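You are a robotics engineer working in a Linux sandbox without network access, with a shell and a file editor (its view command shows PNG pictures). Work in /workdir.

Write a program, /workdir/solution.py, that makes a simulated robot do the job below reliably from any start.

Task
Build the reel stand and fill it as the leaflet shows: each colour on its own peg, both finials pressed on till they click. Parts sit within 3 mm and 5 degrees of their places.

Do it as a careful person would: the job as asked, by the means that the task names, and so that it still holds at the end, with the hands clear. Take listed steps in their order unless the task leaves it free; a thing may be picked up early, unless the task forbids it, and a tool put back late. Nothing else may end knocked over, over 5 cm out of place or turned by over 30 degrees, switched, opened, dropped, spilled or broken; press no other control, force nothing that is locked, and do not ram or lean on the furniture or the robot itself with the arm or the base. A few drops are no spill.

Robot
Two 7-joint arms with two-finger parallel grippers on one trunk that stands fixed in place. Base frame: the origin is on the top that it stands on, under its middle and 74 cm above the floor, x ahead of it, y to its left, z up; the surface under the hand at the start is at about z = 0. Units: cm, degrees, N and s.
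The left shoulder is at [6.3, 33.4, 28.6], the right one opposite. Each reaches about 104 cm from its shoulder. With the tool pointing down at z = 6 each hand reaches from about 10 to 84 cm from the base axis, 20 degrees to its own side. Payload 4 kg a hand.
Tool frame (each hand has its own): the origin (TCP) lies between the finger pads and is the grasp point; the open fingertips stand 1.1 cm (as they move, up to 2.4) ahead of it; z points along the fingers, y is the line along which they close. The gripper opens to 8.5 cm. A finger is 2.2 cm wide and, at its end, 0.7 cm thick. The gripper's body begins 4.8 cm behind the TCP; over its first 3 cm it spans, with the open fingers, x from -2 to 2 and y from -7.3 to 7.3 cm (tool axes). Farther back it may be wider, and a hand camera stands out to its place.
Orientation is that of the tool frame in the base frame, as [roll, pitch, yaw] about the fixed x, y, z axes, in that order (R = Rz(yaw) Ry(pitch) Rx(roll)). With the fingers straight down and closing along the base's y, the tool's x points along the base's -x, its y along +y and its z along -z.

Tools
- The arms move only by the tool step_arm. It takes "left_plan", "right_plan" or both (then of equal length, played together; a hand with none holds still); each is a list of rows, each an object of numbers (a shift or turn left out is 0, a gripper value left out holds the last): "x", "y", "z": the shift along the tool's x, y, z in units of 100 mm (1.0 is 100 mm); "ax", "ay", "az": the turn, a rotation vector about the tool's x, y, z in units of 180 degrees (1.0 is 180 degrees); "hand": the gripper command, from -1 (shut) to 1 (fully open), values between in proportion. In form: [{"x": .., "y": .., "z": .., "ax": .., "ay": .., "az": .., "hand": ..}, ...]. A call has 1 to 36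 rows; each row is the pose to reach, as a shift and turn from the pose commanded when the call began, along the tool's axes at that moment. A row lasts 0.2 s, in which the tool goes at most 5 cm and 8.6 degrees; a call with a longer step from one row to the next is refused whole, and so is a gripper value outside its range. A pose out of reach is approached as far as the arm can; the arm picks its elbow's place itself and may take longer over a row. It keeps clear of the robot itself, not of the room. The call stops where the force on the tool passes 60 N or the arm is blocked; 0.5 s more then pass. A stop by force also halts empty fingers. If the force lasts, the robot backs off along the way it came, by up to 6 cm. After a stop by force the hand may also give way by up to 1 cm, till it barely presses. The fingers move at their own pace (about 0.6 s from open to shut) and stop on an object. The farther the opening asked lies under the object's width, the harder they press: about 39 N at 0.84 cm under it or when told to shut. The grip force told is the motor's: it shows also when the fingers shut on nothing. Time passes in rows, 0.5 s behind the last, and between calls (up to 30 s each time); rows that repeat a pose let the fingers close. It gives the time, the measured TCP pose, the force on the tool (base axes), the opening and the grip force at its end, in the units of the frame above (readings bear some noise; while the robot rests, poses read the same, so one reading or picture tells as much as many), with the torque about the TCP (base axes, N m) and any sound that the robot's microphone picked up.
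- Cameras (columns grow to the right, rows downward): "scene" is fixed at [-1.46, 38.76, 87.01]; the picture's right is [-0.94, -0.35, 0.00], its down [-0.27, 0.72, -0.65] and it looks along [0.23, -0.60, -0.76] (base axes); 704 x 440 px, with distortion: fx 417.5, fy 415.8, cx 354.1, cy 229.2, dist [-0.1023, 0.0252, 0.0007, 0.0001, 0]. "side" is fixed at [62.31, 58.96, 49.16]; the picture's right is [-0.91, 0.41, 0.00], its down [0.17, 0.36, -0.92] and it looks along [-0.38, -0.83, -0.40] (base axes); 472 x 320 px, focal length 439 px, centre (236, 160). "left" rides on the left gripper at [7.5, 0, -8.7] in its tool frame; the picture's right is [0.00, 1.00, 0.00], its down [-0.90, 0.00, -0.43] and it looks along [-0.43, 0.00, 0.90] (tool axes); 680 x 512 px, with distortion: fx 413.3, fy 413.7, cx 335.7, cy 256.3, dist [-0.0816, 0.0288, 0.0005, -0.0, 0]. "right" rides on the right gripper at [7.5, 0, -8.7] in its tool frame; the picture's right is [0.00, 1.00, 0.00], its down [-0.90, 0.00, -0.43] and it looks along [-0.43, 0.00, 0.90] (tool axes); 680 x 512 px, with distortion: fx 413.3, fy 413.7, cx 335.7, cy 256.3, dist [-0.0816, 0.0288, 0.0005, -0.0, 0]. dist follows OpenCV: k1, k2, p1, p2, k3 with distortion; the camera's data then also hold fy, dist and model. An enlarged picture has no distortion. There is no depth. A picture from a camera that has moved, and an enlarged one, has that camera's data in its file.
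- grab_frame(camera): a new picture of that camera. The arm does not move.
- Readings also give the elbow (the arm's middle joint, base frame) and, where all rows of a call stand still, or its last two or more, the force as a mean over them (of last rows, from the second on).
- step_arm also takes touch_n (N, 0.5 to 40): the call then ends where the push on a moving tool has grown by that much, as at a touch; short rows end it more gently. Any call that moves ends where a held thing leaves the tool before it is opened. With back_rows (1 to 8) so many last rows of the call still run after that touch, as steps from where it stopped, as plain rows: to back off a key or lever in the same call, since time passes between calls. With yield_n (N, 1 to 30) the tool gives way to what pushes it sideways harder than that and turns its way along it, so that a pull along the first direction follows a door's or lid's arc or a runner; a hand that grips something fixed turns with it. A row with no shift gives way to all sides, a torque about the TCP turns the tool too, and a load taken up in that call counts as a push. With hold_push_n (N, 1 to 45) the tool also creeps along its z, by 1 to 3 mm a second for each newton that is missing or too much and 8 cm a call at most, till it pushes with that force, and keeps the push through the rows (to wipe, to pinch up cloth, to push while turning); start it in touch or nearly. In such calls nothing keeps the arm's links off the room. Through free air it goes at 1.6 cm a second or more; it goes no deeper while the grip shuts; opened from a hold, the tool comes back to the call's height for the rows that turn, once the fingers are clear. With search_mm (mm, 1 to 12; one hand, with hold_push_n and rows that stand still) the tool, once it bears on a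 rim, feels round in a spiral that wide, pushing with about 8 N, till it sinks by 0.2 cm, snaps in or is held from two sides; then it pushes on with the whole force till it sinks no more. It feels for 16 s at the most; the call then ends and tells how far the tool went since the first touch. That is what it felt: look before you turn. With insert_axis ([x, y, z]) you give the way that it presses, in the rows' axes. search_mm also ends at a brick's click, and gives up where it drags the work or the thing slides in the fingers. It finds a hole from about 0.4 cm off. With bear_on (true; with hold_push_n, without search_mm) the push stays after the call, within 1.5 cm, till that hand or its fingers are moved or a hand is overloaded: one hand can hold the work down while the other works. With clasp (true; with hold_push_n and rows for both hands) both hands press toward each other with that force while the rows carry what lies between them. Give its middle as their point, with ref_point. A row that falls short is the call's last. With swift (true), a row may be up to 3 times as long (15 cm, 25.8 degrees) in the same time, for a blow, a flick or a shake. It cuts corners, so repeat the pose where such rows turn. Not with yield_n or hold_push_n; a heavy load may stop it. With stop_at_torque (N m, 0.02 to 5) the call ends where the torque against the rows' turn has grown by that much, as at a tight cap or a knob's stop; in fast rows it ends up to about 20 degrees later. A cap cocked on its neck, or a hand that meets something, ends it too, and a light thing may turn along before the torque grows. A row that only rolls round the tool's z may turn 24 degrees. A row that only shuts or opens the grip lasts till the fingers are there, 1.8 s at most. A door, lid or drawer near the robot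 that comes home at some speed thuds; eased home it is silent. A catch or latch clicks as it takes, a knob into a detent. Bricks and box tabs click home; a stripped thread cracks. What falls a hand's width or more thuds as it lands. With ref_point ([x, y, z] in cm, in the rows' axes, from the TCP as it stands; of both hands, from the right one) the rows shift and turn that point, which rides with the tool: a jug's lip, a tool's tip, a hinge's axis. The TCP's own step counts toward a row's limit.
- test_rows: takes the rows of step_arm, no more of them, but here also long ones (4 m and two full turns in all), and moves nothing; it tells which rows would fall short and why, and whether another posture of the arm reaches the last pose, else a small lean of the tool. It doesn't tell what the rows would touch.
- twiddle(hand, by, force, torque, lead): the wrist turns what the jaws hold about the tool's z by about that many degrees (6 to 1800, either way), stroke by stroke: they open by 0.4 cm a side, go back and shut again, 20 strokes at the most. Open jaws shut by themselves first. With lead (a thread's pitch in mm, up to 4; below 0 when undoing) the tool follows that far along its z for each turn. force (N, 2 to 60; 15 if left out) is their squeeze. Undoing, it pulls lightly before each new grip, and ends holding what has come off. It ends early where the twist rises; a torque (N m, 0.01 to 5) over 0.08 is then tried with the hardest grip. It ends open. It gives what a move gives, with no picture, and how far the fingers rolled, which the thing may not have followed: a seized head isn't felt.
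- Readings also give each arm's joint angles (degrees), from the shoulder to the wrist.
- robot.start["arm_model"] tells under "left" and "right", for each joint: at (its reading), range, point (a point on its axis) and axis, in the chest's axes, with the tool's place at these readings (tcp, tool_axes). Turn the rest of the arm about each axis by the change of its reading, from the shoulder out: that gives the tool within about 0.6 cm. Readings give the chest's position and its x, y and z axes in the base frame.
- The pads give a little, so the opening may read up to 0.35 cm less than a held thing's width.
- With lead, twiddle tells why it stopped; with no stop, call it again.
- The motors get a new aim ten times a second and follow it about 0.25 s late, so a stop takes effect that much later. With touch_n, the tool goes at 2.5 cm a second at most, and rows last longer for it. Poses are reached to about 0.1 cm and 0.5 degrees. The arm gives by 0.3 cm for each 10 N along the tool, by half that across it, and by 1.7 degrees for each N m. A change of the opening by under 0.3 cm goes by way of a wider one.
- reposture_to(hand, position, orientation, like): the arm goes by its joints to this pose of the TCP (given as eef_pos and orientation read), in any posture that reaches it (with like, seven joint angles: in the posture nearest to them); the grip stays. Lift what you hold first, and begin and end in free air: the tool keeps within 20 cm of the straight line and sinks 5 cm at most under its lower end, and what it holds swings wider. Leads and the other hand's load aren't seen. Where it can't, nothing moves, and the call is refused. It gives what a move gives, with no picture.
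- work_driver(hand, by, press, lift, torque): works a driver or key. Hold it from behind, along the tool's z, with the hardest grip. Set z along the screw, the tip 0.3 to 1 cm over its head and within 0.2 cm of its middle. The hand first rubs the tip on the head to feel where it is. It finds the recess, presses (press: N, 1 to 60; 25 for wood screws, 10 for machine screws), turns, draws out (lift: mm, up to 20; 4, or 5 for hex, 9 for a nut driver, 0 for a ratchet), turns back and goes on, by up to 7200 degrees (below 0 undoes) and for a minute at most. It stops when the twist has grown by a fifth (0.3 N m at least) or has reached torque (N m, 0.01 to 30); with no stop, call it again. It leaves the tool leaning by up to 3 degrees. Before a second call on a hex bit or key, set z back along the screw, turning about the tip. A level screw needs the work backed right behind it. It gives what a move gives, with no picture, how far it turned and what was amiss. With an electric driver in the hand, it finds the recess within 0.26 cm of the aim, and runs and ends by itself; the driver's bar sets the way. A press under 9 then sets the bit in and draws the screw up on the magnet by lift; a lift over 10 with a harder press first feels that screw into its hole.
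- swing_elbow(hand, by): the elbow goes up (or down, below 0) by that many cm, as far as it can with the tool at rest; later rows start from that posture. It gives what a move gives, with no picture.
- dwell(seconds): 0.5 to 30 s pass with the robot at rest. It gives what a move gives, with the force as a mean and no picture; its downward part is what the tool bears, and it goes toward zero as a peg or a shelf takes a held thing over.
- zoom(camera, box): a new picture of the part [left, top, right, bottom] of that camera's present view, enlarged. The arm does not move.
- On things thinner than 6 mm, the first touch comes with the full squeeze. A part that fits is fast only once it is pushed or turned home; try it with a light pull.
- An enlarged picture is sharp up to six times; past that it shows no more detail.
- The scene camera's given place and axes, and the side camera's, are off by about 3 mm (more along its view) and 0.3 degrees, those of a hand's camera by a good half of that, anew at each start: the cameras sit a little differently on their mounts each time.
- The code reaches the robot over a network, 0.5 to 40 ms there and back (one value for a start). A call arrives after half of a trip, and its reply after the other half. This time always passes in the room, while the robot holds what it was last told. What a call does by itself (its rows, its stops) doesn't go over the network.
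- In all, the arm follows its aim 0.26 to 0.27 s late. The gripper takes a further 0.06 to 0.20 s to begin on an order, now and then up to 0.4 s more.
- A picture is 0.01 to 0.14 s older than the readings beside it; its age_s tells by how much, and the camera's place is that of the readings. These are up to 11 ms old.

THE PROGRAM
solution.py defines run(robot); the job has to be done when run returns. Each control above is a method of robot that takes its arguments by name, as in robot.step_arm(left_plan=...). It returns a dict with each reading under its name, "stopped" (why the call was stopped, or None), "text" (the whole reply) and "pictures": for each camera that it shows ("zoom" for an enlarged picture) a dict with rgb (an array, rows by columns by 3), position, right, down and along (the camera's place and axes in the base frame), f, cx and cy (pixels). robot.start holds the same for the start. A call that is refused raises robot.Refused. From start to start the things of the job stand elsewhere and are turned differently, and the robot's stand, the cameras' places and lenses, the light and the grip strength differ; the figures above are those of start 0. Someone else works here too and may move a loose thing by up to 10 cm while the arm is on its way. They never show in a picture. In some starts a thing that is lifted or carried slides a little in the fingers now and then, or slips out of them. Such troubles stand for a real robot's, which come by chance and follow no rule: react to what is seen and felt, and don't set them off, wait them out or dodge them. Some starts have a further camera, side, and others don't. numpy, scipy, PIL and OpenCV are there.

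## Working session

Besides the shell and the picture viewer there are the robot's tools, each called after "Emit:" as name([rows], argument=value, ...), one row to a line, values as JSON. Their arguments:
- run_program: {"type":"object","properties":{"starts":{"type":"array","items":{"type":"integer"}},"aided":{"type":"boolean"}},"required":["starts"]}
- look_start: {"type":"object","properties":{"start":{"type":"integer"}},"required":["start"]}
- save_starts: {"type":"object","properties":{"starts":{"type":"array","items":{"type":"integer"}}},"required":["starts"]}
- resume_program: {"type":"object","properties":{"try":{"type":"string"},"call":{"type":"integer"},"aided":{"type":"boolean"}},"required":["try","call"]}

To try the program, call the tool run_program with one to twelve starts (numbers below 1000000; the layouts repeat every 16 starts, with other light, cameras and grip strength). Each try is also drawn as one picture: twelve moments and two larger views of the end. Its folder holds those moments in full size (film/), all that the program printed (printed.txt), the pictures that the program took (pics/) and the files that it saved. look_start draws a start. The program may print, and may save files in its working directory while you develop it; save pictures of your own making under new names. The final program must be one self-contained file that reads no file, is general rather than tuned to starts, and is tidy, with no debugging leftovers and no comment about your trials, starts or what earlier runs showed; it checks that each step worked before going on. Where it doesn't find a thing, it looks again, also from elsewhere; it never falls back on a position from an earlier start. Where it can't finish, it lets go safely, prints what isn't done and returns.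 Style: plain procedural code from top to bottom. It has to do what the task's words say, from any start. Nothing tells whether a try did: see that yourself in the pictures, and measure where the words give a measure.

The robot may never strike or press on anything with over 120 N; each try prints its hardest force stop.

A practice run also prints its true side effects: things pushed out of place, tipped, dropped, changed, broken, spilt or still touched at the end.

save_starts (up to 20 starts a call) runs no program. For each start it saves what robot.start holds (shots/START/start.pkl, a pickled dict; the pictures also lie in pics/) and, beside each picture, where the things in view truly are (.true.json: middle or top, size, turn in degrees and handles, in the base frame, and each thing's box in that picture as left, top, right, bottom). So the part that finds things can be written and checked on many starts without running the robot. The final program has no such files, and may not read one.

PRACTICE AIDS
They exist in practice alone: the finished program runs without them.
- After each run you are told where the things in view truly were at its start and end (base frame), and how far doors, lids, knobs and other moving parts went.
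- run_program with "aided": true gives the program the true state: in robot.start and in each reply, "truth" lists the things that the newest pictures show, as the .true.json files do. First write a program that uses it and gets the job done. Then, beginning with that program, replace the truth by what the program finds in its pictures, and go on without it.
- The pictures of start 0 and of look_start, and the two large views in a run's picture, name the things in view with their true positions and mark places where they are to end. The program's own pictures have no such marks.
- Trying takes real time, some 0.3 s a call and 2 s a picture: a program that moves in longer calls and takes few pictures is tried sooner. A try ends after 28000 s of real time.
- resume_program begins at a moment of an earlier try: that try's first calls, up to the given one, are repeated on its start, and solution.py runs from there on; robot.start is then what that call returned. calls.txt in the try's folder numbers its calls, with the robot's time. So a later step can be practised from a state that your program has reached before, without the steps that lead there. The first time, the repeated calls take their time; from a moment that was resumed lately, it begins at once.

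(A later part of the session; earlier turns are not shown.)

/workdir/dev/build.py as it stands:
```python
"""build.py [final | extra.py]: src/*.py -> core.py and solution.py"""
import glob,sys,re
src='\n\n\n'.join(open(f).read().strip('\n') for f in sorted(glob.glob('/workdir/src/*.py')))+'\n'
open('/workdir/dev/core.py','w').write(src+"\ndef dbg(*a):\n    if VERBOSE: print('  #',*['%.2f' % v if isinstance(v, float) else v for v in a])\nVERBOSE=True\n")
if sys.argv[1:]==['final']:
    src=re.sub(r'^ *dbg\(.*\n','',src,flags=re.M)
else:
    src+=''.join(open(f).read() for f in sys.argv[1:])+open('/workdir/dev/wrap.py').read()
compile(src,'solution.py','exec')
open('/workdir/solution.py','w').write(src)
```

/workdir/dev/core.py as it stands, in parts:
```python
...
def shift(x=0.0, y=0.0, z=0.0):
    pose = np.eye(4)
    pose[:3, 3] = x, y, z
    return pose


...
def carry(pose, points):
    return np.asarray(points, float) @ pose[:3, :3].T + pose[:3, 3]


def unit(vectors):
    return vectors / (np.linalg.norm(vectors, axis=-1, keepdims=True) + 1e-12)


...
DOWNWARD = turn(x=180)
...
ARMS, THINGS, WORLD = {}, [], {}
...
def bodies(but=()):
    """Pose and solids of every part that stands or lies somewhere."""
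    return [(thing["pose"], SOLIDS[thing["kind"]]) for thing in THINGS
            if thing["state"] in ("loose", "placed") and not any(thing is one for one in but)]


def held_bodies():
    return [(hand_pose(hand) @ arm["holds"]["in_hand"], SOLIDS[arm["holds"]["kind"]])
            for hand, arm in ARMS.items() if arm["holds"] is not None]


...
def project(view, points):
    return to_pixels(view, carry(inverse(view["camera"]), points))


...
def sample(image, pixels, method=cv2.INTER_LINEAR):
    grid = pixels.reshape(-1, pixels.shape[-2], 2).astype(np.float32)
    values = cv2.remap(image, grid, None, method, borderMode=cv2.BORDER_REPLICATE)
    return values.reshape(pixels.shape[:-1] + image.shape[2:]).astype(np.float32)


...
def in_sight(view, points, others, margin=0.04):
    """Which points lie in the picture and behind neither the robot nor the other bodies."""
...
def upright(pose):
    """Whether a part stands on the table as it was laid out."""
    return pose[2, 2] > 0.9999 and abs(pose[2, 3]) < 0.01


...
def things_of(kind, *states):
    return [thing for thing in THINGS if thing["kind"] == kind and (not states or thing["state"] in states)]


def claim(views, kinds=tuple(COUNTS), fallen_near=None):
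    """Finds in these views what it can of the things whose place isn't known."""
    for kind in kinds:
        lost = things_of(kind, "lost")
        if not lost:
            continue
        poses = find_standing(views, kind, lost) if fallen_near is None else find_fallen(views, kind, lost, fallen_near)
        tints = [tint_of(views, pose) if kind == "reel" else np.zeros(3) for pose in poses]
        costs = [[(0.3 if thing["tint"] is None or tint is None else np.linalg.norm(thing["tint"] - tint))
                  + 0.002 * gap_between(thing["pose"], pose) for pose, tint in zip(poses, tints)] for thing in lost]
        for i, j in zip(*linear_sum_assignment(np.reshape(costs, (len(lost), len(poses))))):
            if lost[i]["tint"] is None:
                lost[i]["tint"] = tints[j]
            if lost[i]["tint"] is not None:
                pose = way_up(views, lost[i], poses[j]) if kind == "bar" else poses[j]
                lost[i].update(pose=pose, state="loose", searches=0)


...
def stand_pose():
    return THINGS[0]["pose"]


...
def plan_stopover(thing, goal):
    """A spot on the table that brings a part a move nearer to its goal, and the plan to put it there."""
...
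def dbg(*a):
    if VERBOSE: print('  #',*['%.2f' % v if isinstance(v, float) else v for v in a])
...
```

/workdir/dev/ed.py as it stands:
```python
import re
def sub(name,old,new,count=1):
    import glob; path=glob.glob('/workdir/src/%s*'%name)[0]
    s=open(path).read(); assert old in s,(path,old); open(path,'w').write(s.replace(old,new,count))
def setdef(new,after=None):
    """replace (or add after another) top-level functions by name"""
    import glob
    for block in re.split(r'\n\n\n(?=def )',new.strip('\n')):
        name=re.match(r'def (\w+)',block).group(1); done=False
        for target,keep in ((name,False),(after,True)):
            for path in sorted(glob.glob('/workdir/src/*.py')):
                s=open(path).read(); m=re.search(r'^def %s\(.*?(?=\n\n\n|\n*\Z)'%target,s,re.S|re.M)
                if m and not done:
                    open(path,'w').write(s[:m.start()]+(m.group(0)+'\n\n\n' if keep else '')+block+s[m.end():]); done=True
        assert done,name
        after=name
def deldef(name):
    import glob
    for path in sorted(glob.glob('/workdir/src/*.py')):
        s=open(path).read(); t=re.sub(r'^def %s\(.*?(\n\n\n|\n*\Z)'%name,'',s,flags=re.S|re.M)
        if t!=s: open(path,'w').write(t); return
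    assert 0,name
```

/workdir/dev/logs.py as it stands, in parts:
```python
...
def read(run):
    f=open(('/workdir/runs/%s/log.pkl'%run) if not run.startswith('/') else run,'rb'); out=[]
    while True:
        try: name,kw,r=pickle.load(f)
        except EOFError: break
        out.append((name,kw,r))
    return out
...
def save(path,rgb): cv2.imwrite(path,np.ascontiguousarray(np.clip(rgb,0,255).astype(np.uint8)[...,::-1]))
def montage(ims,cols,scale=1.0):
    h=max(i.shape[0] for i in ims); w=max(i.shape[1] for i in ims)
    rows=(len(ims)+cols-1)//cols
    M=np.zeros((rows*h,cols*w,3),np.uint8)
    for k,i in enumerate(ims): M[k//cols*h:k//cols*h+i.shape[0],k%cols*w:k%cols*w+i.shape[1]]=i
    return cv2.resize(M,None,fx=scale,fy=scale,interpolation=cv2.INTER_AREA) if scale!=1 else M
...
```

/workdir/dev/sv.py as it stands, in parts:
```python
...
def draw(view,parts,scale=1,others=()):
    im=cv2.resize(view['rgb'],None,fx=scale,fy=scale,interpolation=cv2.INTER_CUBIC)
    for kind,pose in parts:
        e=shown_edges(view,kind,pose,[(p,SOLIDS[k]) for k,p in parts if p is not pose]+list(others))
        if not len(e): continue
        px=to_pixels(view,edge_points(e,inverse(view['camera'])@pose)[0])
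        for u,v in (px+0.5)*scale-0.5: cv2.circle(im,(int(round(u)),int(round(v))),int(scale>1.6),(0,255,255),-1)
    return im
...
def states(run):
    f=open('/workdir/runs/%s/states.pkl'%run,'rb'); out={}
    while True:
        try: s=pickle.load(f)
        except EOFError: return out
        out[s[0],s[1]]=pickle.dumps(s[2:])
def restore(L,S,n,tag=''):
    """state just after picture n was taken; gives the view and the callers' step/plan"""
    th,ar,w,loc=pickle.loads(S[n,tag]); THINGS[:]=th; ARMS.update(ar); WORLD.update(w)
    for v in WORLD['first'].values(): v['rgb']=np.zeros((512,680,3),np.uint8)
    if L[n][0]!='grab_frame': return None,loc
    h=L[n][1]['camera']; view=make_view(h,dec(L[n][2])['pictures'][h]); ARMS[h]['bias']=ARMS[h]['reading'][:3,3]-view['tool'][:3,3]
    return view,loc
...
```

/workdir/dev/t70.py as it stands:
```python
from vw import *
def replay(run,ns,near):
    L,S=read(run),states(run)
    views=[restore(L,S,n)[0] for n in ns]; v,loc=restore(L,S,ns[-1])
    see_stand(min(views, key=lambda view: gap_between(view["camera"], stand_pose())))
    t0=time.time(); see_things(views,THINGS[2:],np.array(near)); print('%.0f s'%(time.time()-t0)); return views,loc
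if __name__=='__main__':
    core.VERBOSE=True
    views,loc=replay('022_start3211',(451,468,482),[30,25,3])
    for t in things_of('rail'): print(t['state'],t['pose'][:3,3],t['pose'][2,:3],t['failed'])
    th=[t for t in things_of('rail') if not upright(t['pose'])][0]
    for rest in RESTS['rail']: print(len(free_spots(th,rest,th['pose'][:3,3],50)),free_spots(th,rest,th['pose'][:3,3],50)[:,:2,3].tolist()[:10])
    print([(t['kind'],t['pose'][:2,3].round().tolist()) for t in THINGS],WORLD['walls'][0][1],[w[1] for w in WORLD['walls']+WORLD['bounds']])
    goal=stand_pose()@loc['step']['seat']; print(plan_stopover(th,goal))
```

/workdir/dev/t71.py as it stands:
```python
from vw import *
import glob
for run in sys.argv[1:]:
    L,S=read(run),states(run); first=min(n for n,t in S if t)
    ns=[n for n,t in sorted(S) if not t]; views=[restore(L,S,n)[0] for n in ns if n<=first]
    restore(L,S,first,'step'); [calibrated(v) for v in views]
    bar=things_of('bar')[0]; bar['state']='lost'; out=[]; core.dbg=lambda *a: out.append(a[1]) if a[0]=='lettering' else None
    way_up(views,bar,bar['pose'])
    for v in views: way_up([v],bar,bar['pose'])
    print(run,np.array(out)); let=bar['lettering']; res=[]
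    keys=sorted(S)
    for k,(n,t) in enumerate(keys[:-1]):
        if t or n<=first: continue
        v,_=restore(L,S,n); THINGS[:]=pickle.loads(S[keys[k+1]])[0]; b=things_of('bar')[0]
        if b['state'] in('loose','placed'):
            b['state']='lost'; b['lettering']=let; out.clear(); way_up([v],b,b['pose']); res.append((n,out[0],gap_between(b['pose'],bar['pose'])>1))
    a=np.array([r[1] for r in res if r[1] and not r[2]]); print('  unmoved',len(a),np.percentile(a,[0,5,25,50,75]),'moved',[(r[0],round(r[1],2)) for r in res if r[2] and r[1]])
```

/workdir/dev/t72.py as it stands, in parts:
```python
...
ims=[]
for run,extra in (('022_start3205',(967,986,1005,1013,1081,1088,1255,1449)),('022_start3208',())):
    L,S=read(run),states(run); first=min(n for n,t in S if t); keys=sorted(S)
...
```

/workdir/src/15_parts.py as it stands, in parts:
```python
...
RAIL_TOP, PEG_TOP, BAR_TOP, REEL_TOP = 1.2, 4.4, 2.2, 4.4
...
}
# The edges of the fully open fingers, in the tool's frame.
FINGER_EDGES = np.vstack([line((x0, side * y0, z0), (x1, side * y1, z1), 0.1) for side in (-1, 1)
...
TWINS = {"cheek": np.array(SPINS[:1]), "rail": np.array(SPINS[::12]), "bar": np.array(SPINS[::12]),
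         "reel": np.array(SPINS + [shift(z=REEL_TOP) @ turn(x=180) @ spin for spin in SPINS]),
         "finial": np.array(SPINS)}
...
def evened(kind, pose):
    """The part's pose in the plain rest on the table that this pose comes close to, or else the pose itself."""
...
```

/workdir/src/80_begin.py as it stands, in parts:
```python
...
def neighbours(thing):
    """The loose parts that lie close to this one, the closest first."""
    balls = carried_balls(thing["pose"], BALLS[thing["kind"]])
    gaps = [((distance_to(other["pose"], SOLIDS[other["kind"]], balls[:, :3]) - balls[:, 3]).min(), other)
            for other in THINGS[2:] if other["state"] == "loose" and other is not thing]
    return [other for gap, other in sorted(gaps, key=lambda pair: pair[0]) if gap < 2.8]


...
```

View /workdir/view/p.png

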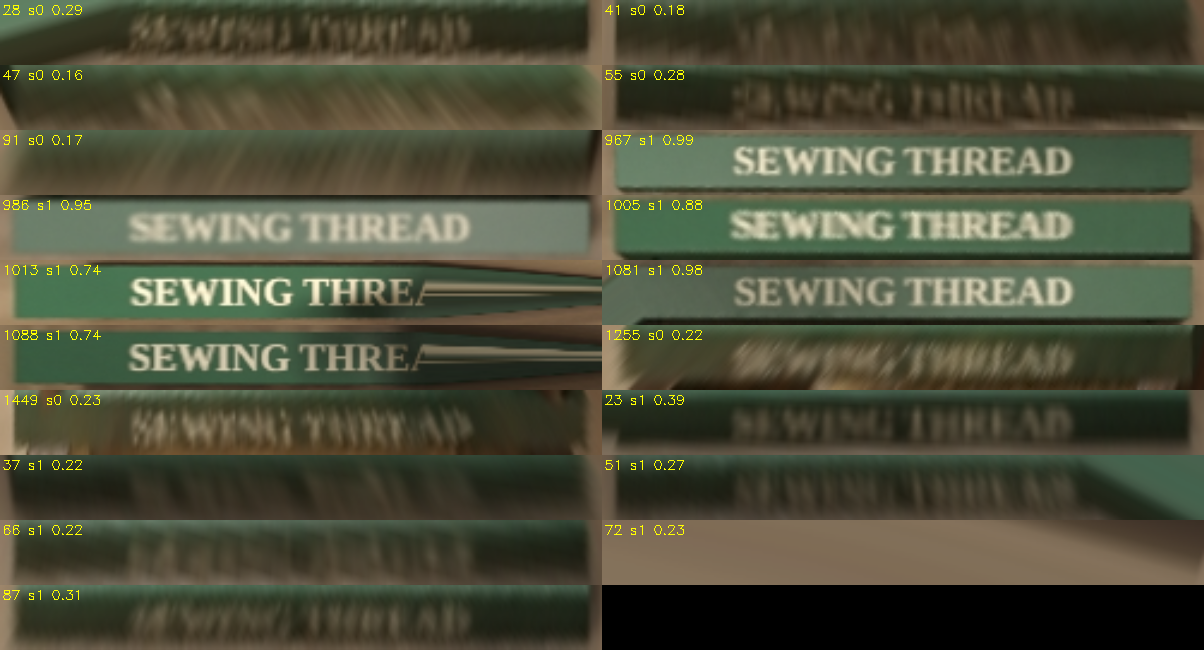

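```bash
cd /workdir/dev; cat > t73.py <<'E'
from vw import *
grid=np.array([[x,-0.9,z] for z in np.linspace(1.6,.6,7) for x in np.linspace(-7.1,7.1,104)])
run='022_start3205'; L,S=read(run),states(run); keys=sorted(S); T=0
for n in (967,986,1081,1005):
    v,_=restore(L,S,n); THINGS[:]=pickle.loads(S[keys[keys.index((max(n,1005),''))+1]])[0]; side=things_of('bar')[0]['pose']@TWINS['bar'][1]
    l=sample(v['rgb'],project(v,carry(side,grid)),cv2.INTER_CUBIC)[:,0].reshape(7,-1); T=T+(l-l.mean())/l.std()
T=T-.6*cv2.GaussianBlur(T,(0,0),1.5)
for r in T: print('"'+''.join('#' if x>0.25 else ' ' for x in r)+'",')
E
python3 t73.py | tee /tmp/let.txt
```

```text
"  ##### ####### ##       ## ### ###   ##  #######   ############  ### ######   ######    ##    ######   ",
" ##     ###     ###  ##  #  ###  ###  #  ###    #   #  ##    ##   ##   ##  ##  ##        ###   ###  ##  ",
" ####   ###      ## ###  #  ###  #### #  ##            ##    ###  ##   ##  ##  ##  #    # ###  ###  ### ",
"   #### #####    ########   ###  # ####  ##    ##      ##    ### ###   #####   #####    # ###   ##  ### ",
"     ## ###      #### ###   ###  #  ###  ##   ###      ##    ###  ##   ## ##   ##      ## ###   ##  ### ",
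" ##  ## ###  ##   ##  ###   ###  #   ##   ##  ###      ###   ###  ### ###  ##  ##   ####   ### ### ###  ",
"            ##                              ###        ##    #     #   #        #####       #   #       ",
```

```bash
cd /workdir/dev; sed -i 's/np.linspace(1.6,.6,7)/np.linspace(1.62,.66,7)/; s/x>0.25/x>0.5/' t73.py; python3 t73.py | tee /tmp/let.txt; python3 - <<'E'
from ed import *
rows=open('/tmp/let.txt').read().strip().split('\n')
sub('15','''# The edges of the fully open fingers''','''# What is printed on both sides of the bar, and where.
LETTERING = np.array([[sign == "#" for sign in row] for row in (
'''+'\n'.join('    '+r for r in rows)[:-1]+''')], float)
LETTERED = np.array([[[x, -0.9, z] for x in np.linspace(-7.1, 7.1, 104)] for z in np.linspace(1.62, 0.66, 7)])
# The edges of the fully open fingers''')
setdef('''
def way_up(views, pose):
    """This pose of the bar or its like upside down, whichever way these views show its lettering."""
    upset, score = shift(z=BAR_TOP) @ DOWNWARD, 0.0
    pose = evened("bar", pose @ upset) if pose[2, 2] < 0 else pose
    for view in views:
        for side in pose @ TWINS["bar"]:
            points, ray = carry(side, LETTERED), side[:3, 3] - view["camera"][:3, 3]
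            light = np.log(sample(view["rgb"], project(view, points))[..., 0] + 5)
            strokes = (light - cv2.blur(light, (9, 1))).ravel() * in_sight(view, points.reshape(-1, 3), bodies())
            legible = np.clip(100 * side[:3, 1] @ ray / (ray @ ray) - 0.2, 0, 1)
            score += legible * unit(strokes) @ unit((LETTERING - LETTERING[::-1, ::-1]).ravel())
    dbg("lettering", float(score))
    return pose @ upset if score < -0.08 else pose
''')
sub('40','''pose = way_up(views, lost[i], poses[j]) if kind == "bar" else poses[j]
                lost[i].update(pose=pose, state="loose", searches=0)''','lost[i].update(pose=way_up(views, poses[j]) if kind == "bar" else poses[j], state="loose", searches=0)')
E
python3 build.py final; sed -i "s/way_up(views,bar,/way_up(views,/; s/way_up(\[v\],bar,/way_up([v],/; s/way_up(\[v\],b,/way_up([v],/; s/let=bar\['lettering'\];/let=0;/; s/round(r\[1\],2)/round(float(r[1]),2)/" t71.py
(python3 t71.py 022_start3200 022_start3201 022_start3202 > /tmp/a & python3 t71.py 022_start3205 022_start3208 022_start3211 > /tmp/b; wait); cat /tmp/a /tmp/b; ls ../runs | grep -E "^01[6-9]" | tr '\n' ' '
```

```text
"   ###  ######  ##       ## ###  ##   ##   ######   ############  ### ######   ######    ##    ######   ",
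" ##     ###     ###  ##  #  ###  ###  #  ###   ##   #  ##    ##   ##   ##  ##  ##   #    ###   ###  ##  ",
" ####   ###      ## ###  #  ###  #### #  ##            ##    ###  ##   ##  ##  ##       ####   ###  ### ",
"  ##### #####    ########   ###  # ####  ##            ##    #######   #####   #####    # ###   ##  ### ",
"     ## ###      #### ###   ###  #  ###  ##   ###      ##    ##   ##   ## ##   ##      ######   ##  ### ",
" #   ## ###   #   ##  ###   ###  #   ##  ###  ###      ##    ##   ##   ## ###  ##    # #   ###  ##  ##  ",
" ####    ######        #    ### ##    #    #####       ###   ###  ### ###   ############    ## ######   ",
022_start3200 [0.4  0.09 0.01 0.02 0.   0.16 0.02 0.   0.   0.11]
  unmoved 35 [-0.06 -0.02  0.04  0.1   0.33] moved [(948, 0.07), (952, 0.05), (957, 0.1), (961, -0.01), (1014, 0.16)]
022_start3201 [0.45 0.03 0.02 0.07 0.03 0.19 0.08 0.   0.   0.03]
  unmoved 49 [0.   0.   0.02 0.07 0.16] moved []
022_start3202 [0.45 0.22 0.   0.03 0.   0.16 0.01 0.   0.   0.03]
  unmoved 55 [-0.02  0.02  0.07  0.16  0.24] moved [(1050, 0.05), (1054, 0.04), (1059, -0.04), (1063, 0.01), (1103, 0.0), (1114, 0.13), (1122, 0.07)]
022_start3205 [0.28 0.12 0.   0.01 0.01 0.13 0.01 0.   0.   0.01]
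  unmoved 59 [-0.14 -0.03  0.04  0.12  0.25] moved [(1005, 0.38), (1013, 0.45), (1029, -0.06), (1081, 0.5), (1088, 0.12), (1102, 0.15), (1109, -0.01), (1228, 0.04), (1235, 0.02), (1255, 0.1), (1306, 0.04), (1310, 0.05), (1315, 0.09), (1319, 0.01), (1369, 0.02), (1388, 0.09), (1407, 0.18), (1449, 0.14), (1457, 0.18)]
022_start3208 [0.48 0.2  0.   0.04 0.   0.1  0.01 0.   0.   0.13]
  unmoved 55 [-0.14 -0.03  0.03  0.15  0.24] moved []
022_start3211 [0.38 0.14 0.   0.02 0.   0.13 0.03 0.   0.   0.06]
  unmoved 15 [-0.12 -0.11 -0.01  0.09  0.28] moved []
016_start112 016_start113 016_start114 016_start115 016_start116 016_start117 016_start118 016_start119 017_start120 017_start121 017_start122 017_start123 017_start124 017_start125 017_start126 017_start127 018_start138 018_start139 018_start140 018_start142 019_start2000 019_start2001 019_start2002 019_start2003 019_start2004 019_start2005 019_start2006 019_start2007 019_start2008 019_start2009 019_start2013 019_start2015 
```

```bash
cd /workdir/dev; python3 - <<'E'
from ed import *
sub('40','''            strokes = (light - cv2.blur(light, (9, 1))).ravel() * in_sight(view, points.reshape(-1, 3), bodies())
            legible = np.clip(100 * side[:3, 1] @ ray / (ray @ ray) - 0.2, 0, 1)
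            score += legible * unit(strokes) @''','''            shown = in_sight(view, points.reshape(-1, 3), bodies() + held_bodies())
            strokes = shown * (light - cv2.blur(light, (9, 1))).ravel()
            legible = shown.mean() * np.clip(100 * side[:3, 1] @ ray / (ray @ ray) - 0.2, 0, 1)
            score += legible * unit(strokes) @''')
E
python3 build.py final
(python3 t71.py 022_start3200 022_start3201 022_start3202 019_start200{0,1,2,3} > /tmp/a & python3 t71.py 022_start3205 022_start3208 022_start3211 019_start200{4,5,6,7} > /tmp/b; wait); cat /tmp/a /tmp/b | sed 's/ moved.*//'
cat > t74.py <<'E'
from t70 import *
core.VERBOSE=True
def solve(th,goal):
    for i in range(4):
        if upright(th['pose']): break
        t0=time.time(); spot,plan=plan_stopover(th,goal)
        if plan is None: print('NONE',[t['kind'] for t in neighbours(th)]); break
        print('  %.0fs'%(time.time()-t0),plan['key'],'m%.1f'%plan['merit'],plan['grasp'][:3,3],spot[:3,3],spot[2,:3]); th['pose']=spot
if __name__=='__main__':
  for run,ns,near in (('022_start3208',(1191,1199,1205),[38,6,3]),('022_start3211',(451,468,482),[30,25,3]),('022_start3201',(885,892,899),[43,-40,3])):
    S=states(run); K=[n for n,t in sorted(S) if not t and n<=ns[-1]]
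    views,loc=replay(run,K[-3:],near); goal=stand_pose()@loc['step']['seat']
    for th in things_of(loc['step']['kind'],'loose'): solve(th,goal)
E
time python3 t74.py
```

```text
022_start3200 [0.34 0.03 0.01 0.02 0.   0.16 0.02 0.   0.   0.11]
  unmoved 35 [-0.06 -0.    0.01  0.06  0.2 ]
022_start3201 [0.42 0.   0.02 0.07 0.03 0.19 0.08 0.   0.   0.03]
  unmoved 49 [0.   0.   0.01 0.03 0.16]
022_start3202 [0.44 0.21 0.   0.03 0.   0.16 0.01 0.   0.   0.03]
  unmoved 55 [-0.01  0.    0.02  0.12  0.23]
019_start2000 [0.34 0.02 0.01 0.01 0.   0.17 0.02 0.   0.   0.11]
  unmoved 32 [-0.    0.    0.02  0.11  0.21]
019_start2001 [0.47 0.07 0.02 0.06 0.04 0.18 0.06 0.   0.   0.04]
  unmoved 30 [0.   0.01 0.03 0.06 0.17]
019_start2002 [0.36 0.17 0.   0.03 0.   0.12 0.01 0.   0.   0.04]
  unmoved 54 [-0.03 -0.    0.01  0.06  0.16]
019_start2003 [0.29 0.13 0.   0.   0.   0.13 0.01 0.   0.   0.02]
  unmoved 63 [-0.03  0.    0.02  0.08  0.23]
022_start3205 [0.28 0.12 0.   0.01 0.01 0.13 0.01 0.   0.   0.01]
  unmoved 58 [-0.06 -0.01  0.02  0.07  0.16]
022_start3208 [0.48 0.2  0.   0.04 0.   0.1  0.01 0.   0.   0.13]
  unmoved 55 [-0.11 -0.01  0.    0.07  0.13]
022_start3211 [0.37 0.14 0.   0.02 0.   0.12 0.03 0.   0.   0.06]
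  unmoved 13 [-0.12 -0.07  0.02  0.06  0.26]
019_start2004 [0.5  0.   0.04 0.07 0.03 0.19 0.08 0.   0.   0.08]
  unmoved 35 [0.   0.01 0.08 0.14 0.21]
019_start2005 [0.34 0.2  0.   0.01 0.01 0.11 0.01 0.   0.   0.01]
  unmoved 47 [-0.12 -0.1   0.    0.04  0.11]
019_start2006 [0.32 0.09 0.   0.02 0.03 0.16 0.01 0.   0.   0.02]
  unmoved 47 [0.   0.   0.03 0.14 0.23]
019_start2007 [0.75 0.13 0.07 0.2  0.13 0.18 0.03 0.   0.   0.01]
  unmoved 40 [0.   0.01 0.05 0.17 0.26]
  # stand [ 0.    0.01 -0.03] -0.04 [0.   0.   0.01 0.02] 0.83 957
  # found bar [41.74 13.07  0.08] [0.   0.01 1.  ] 0.82
  # lettering 0.10
109 s
  # stand [ 0.06  0.03 -0.06] 0.25 [0.   0.01 0.01 0.02] 0.91 585
  # found rail [29.66 24.15  2.02] [ 0.    0.93 -0.38] 0.69
58 s
  59s ('right', 76) m0.1 [-0.71  2.98  0.6 ] [44.66 29.44  1.8 ] [0. 1. 0.]
  7s ('right', 52) m0.9 [0.   0.9  3.58] [41.66 26.44  0.  ] [0. 0. 1.]
  # stand [-0.08 -0.   -0.06] 0.01 [0.   0.   0.01 0.02] 0.89 1230
  # doubtful reel [ 45.76 -43.46   0.  ] 0.43 447
  # found reel [ 46.11 -44.11   0.03] [ 0.01 -0.01  1.  ] 0.80
  # found reel [ 45.1  -43.11   1.52] [-1.    0.   -0.07] 0.60
52 s
  5s ('right', 40) m1.2 [-1.72 -0.    4.24] [ 39.1  -43.11   0.  ] [0. 0. 1.]
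real	4m51.491s
user	4m48.181s
sys	0m0.836s
```

```bash
cd /workdir/dev; python3 - <<'E'
from ed import *
sub('40','''def way_up(views, pose):
    """This pose of the bar or its like upside down, whichever way these views show its lettering."""''','''def way_up(views, pose, before):
    """This pose of the bar or its like upside down, as the views show its lettering; in doubt, as it was before."""''')
sub('40','if score < -0.08 else','if score < -0.2 * before[2, 2] / len(views) else')
sub('40','''lost[i].update(pose=way_up(views, poses[j]) if kind == "bar" else poses[j], state="loose", searches=0)''','''pose = way_up(views, poses[j], lost[i]["pose"]) if kind == "bar" else poses[j]
                lost[i].update(pose=pose, state="loose", searches=0)''')
E
python3 build.py final; python3 tr.py 022_start3205 1013 1036 | cut -c1-150;  python3 tr.py 022_start3205 1088 1130 | grep -v genexpr | cut -c1-150; cat > hv2.py <<'E'
"""hv2.py run n...: whole pictures with the believed load"""
from vw import *
def whole(run,ns,sc=.62):
    L,S=read(run),states(run); ims=[]; keys=sorted(k[0] for k in S if not k[1])
    for n in ns:
        n=min(keys,key=lambda k:abs(k-n)); v,_=restore(L,S,n); th=ARMS[v['hand']]['holds']
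        im=draw(v,[(th['kind'],v['tool']@th['in_hand'])] if th else [(t['kind'],t['pose']) for t in THINGS[2:] if t['state']=='loose'],2); im=cv2.resize(im,None,fx=sc/2,fy=sc/2,interpolation=cv2.INTER_AREA)
        cv2.putText(im,'%s %d'%(run[-4:],n),(4,16),0,.55,(255,255,0),2); ims.append(im)
    return ims
if __name__=='__main__': save('/workdir/view/p.png',montage(whole(sys.argv[1],map(int,sys.argv[2:])),3))
E
python3 hv2.py 022_start3205 1019 1029 1035 1094 1102 1109
```

```text
1014 t1565 take l p[46.54 -0.06 11.75] F[-0.3 1.1 0.2] w4.61 g0 
1015 t1569 glide l p[46.49 -0.15 2.97] F[-0.1 0.7 0.5] w4.61 g0 
1016 t1570 settle/settle l p[46.58 -0.06 2.75] F[0.6 0.3 0.5] w4.61 g0 
1017 t1571 set_opening l p[46.58 -0.08 2.76] F[-0.6 -0.8 0.2] w2.20 g39 
1019 # gripped bar 1.00 6
1020 t1574 glide l p[46.6 -0.11 7.9] F[-0.2 -0.6 -0.2] w2.20 g39 
1020 # way 1 1.33
1021 t1575 travel l p[46.6 -0.08 7.86] F[0.4 -0.7 -0.2] w2.20 g38 
1022 t1577 settle/settle l p[49.04 -8.36 10.31] F[-0.5 -0.4 0.3] w2.20 g39 
1023 t1579 settle/settle l p[48.74 -13.58 12.43] F[0.0 0.0 -1.0] w2.20 g39 
1024 t1582 settle/settle l p[45.98 -16.7 14.53] F[0.7 0.8 -1.1] w2.20 g39 
1025 t1584 settle/settle l p[42.74 -17.39 16.04] F[0.3 -0.1 -0.7] w2.20 g39 
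1026 t1586 settle/settle l p[38.96 -17.12 17.61] F[0.0 0.0 -0.7] w2.20 g39 
1027 t1588 settle/settle l p[37.6 -16.85 18.17] F[0.0 0.2 0.1] w2.20 g39 
1029 # load [-0.74 0. -0.65 0.13 4.54 0.19] 0.14 True 0.33 47 0
1030 t1590 settle/settle l p[37.63 -16.93 17.77] F[-0.8 1.3 9.8] w2.20 g39 
1031 t1591 glide l p[37.71 -16.86 17.8] F[0.4 -1.3 0.9] w2.20 g39 ["TOUCH"]
1032 t1593 set_opening l p[37.7 -16.86 17.79] F[-0.6 -1.0 -0.3] w3.79 g0 
1033 t1595 glide l p[37.75 -16.91 26.84] F[-0.3 0.5 -0.3] w3.79 g0 
1035 # doubtful bar [39.57 -17.89 12.] 0.17 37
1035 # way 1 1.53
1036 t1600 travel l p[37.7 -16.7 42.95] F[-0.5 0.1 -1.2] w3.79 g0 
1089 t1705 take l p[27.35 -16.63 11.73] F[-1.0 0.0 1.5] w4.65 g0 
1090 t1710 glide l p[27.52 -16.6 3.18] F[0.5 -0.8 0.1] w4.65 g0 
1091 t1710 settle/settle l p[27.38 -16.64 2.85] F[0.0 -0.2 -1.0] w4.65 g0 
1092 t1712 set_opening l p[27.39 -16.63 2.87] F[0.9 0.3 -0.6] w2.19 g38 
1094 # gripped bar 1.00 6
1095 t1715 glide l p[27.38 -16.63 7.82] F[0.4 -0.6 -0.3] w2.19 g39 
1095 # way 1 2.19
1096 t1717 travel l p[27.51 -16.71 15.69] F[0.1 0.4 -0.2] w2.19 g39 
1097 t1719 settle/settle l p[32.69 -18.67 15.81] F[0.3 -0.8 -0.2] w2.19 g39 
1098 t1721 settle/settle l p[36.31 -19.68 15.84] F[-0.1 0.3 -1.2] w2.19 g39 
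1099 t1724 settle/settle l p[41.11 -20.62 17.52] F[-0.2 -0.2 -0.5] w2.19 g39 
1100 t1725 settle/settle l p[42.13 -20.75 18.17] F[-0.4 0.0 -0.6] w2.19 g39 
1102 # load [0.01 -0. 0. 0. 0.02 0.02] 0.79 True 0.82 52 0
1103 t1727 settle/settle l p[42.2 -20.68 17.11] F[0.6 -0.6 -0.5] w2.19 g39 
1104 t1729 glide l p[42.23 -20.72 13.71] F[0.4 -0.1 -0.1] w2.19 g38 
1105 t1731 glide l p[42.11 -20.79 13.29] F[-0.5 0.2 0.5] w2.19 g39 ["TOUCH"]
1106 t1732 set_opening l p[42.22 -20.73 13.29] F[0.1 -0.1 0.4] w3.82 g0 
1107 t1735 glide l p[42.32 -20.79 22.33] F[0.2 0.2 -0.4] w3.82 g0 
1109 # STEP shift bar left ('left' 2) [44.13 -21.76 12.] [-1. 0. 0.] [44.13 -21.76 0.] [0. 0. 1.]
1109 # way 1 3.24
1110 t1738 travel r p[34.2 -43.35 42.84] F[-0.1 -0.2 -0.3] w8.51 g0 
1111 t1740 settle/settle r p[30.98 -42.15 42.84] F[0.0 -0.1 -0.3] w8.51 g0 
1112 t1743 settle/settle r p[27.05 -40.76 42.73] F[-0.1 0.4 0.2] w8.51 g0 
1113 t1745 settle/settle r p[23.85 -39.55 42.72] F[-0.7 0.1 -0.1] w8.51 g0 
1113 # way 1 3.45
1114 t1747 travel l p[42.16 -20.79 30.17] F[-0.3 0.3 -0.4] w4.21 g0 
1115 t1750 settle/settle l p[42.64 -20.28 30.22] F[-0.1 0.6 -0.3] w4.21 g0 
1116 t1752 settle/settle l p[43.01 -19.9 30.25] F[-1.1 -0.9 -0.2] w4.21 g0 
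1117 t1754 settle/settle l p[43.29 -19.67 30.28] F[-0.5 0.4 0.3] w4.21 g0 
1118 t1756 settle/settle l p[43.38 -19.52 30.18] F[0.4 -0.5 0.1] w4.21 g0 
1119 t1759 settle/settle l p[43.7 -19.25 30.26] F[0.7 -0.5 0.0] w4.21 g0 
1120 t1761 settle/settle l p[43.89 -19.0 30.25] F[1.3 -0.6 -0.4] w4.21 g0 
1121 t1763 settle/settle l p[44.15 -18.74 30.26] F[-0.1 -0.3 0.0] w4.21 g0 
1122 t1764 travel l p[44.23 -18.72 28.01] F[-0.5 -0.2 0.5] w4.21 g0 
1123 t1765 settle/settle l p[44.12 -18.76 28.01] F[0.9 0.2 0.1] w4.21 g0 
1126 t1767 take l p[44.09 -18.68 28.09] F[-0.2 -0.4 -0.4] w4.21 g0 
1127 t1772 glide l p[44.04 -18.73 17.78] F[-0.1 0.3 0.2] w4.21 g0 
1128 t1773 settle/settle l p[44.03 -18.79 17.54] F[0.2 0.1 0.4] w4.21 g0 
1129 t1774 set_opening l p[44.08 -18.77 17.49] F[0.1 0.0 -0.1] w1.78 g39 
```

View /workdir/view/p.png

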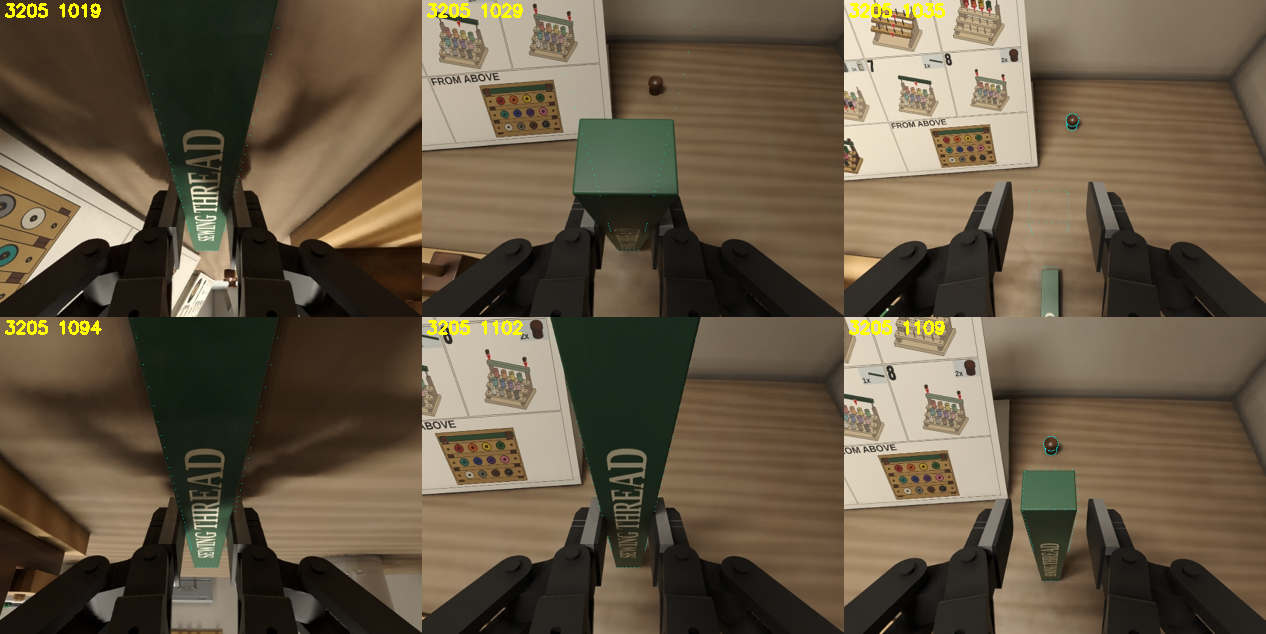

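```bash
cd /workdir; ls; ls src dev; wc -l src/* solution.py; ls runs | tail -20
```

```text
dev
pics
runs
shots
solution.py
src
start0
view
dev:
both.sh
build.py
c31011.pkl
cal3.pkl
collect.py
core.py
e1.py
e2.py
e3.py
e4.py
e5.py
e6.py
e7.py
ed.py
fin.py
fin2.py
found0.pkl
found1.pkl
found10.pkl
found11.pkl
found12.pkl
found13.pkl
found14.pkl
found15.pkl
found2.pkl
found3.pkl
found4.pkl
found5.pkl
found6.pkl
found7.pkl
found8.pkl
found9.pkl
hv.py
hv2.py
kin_test.py
lib0.py
lib1.py
load14.pkl
load15.pkl
logs.py
lt.py
mkload.py
mock.py
mont.py
ov.py
pv.py
r3211.pkl
shapefit.py
sol_016.py
src_016
src_018
src_019
src_020
src_ctx6
st.py
sv.py
t1.py
t10.py
t11.py
t12.py
t13.py
t14.py
t15.py
t16.py
t17.py
t18.py
t19.py
t2.py
t20.py
t21.py
t22.py
t23.py
t24.py
t25.py
t26.py
t27.py
t28.py
t29.py
t3.py
t30.py
t31.py
t32.py
t33.py
t34.py
t35.py
t36.py
t37.py
t38.py
t39.py
t4.py
t40.py
t41.py
t42.py
t43.py
t44.py
t45.py
t46.py
t47.py
t48.py
t49.py
t5.py
t50.py
t51.py
t52.py
t53.py
t54.py
t55.py
t56.py
t57.py
t58.py
t59.py
t6.py
t60.py
t61.py
t62.py
t63.py
t64.py
t65.py
t66.py
t67.py
t68.py
t69.py
t7.py
t70.py
t71.py
t72.py
t73.py
t74.py
t8.py
t9.py
tr.py
tt.py
vis0.py
vw.py
wrap.py
x_fin.py
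x_inject.py
x_res.py
x_survey.py

src:
10_geometry.py
15_parts.py
20_arms.py
30_pictures.py
40_finding.py
50_survey.py
60_planning.py
70_handling.py
80_begin.py
    71 src/10_geometry.py
   172 src/15_parts.py
   379 src/20_arms.py
   233 src/30_pictures.py
   394 src/40_finding.py
   151 src/50_survey.py
   145 src/60_planning.py
   168 src/70_handling.py
   171 src/80_begin.py
  1879 solution.py
  3763 total
019_start2015
020_start31002
020_start31003
020_start31004
020_start31005
020_start31006
020_start31007
020_start31008
020_start31009
020_start31010
020_start31011
020_start31012
020_start31013
021_start31011
022_start3200
022_start3201
022_start3202
022_start3205
022_start3208
022_start3211
```

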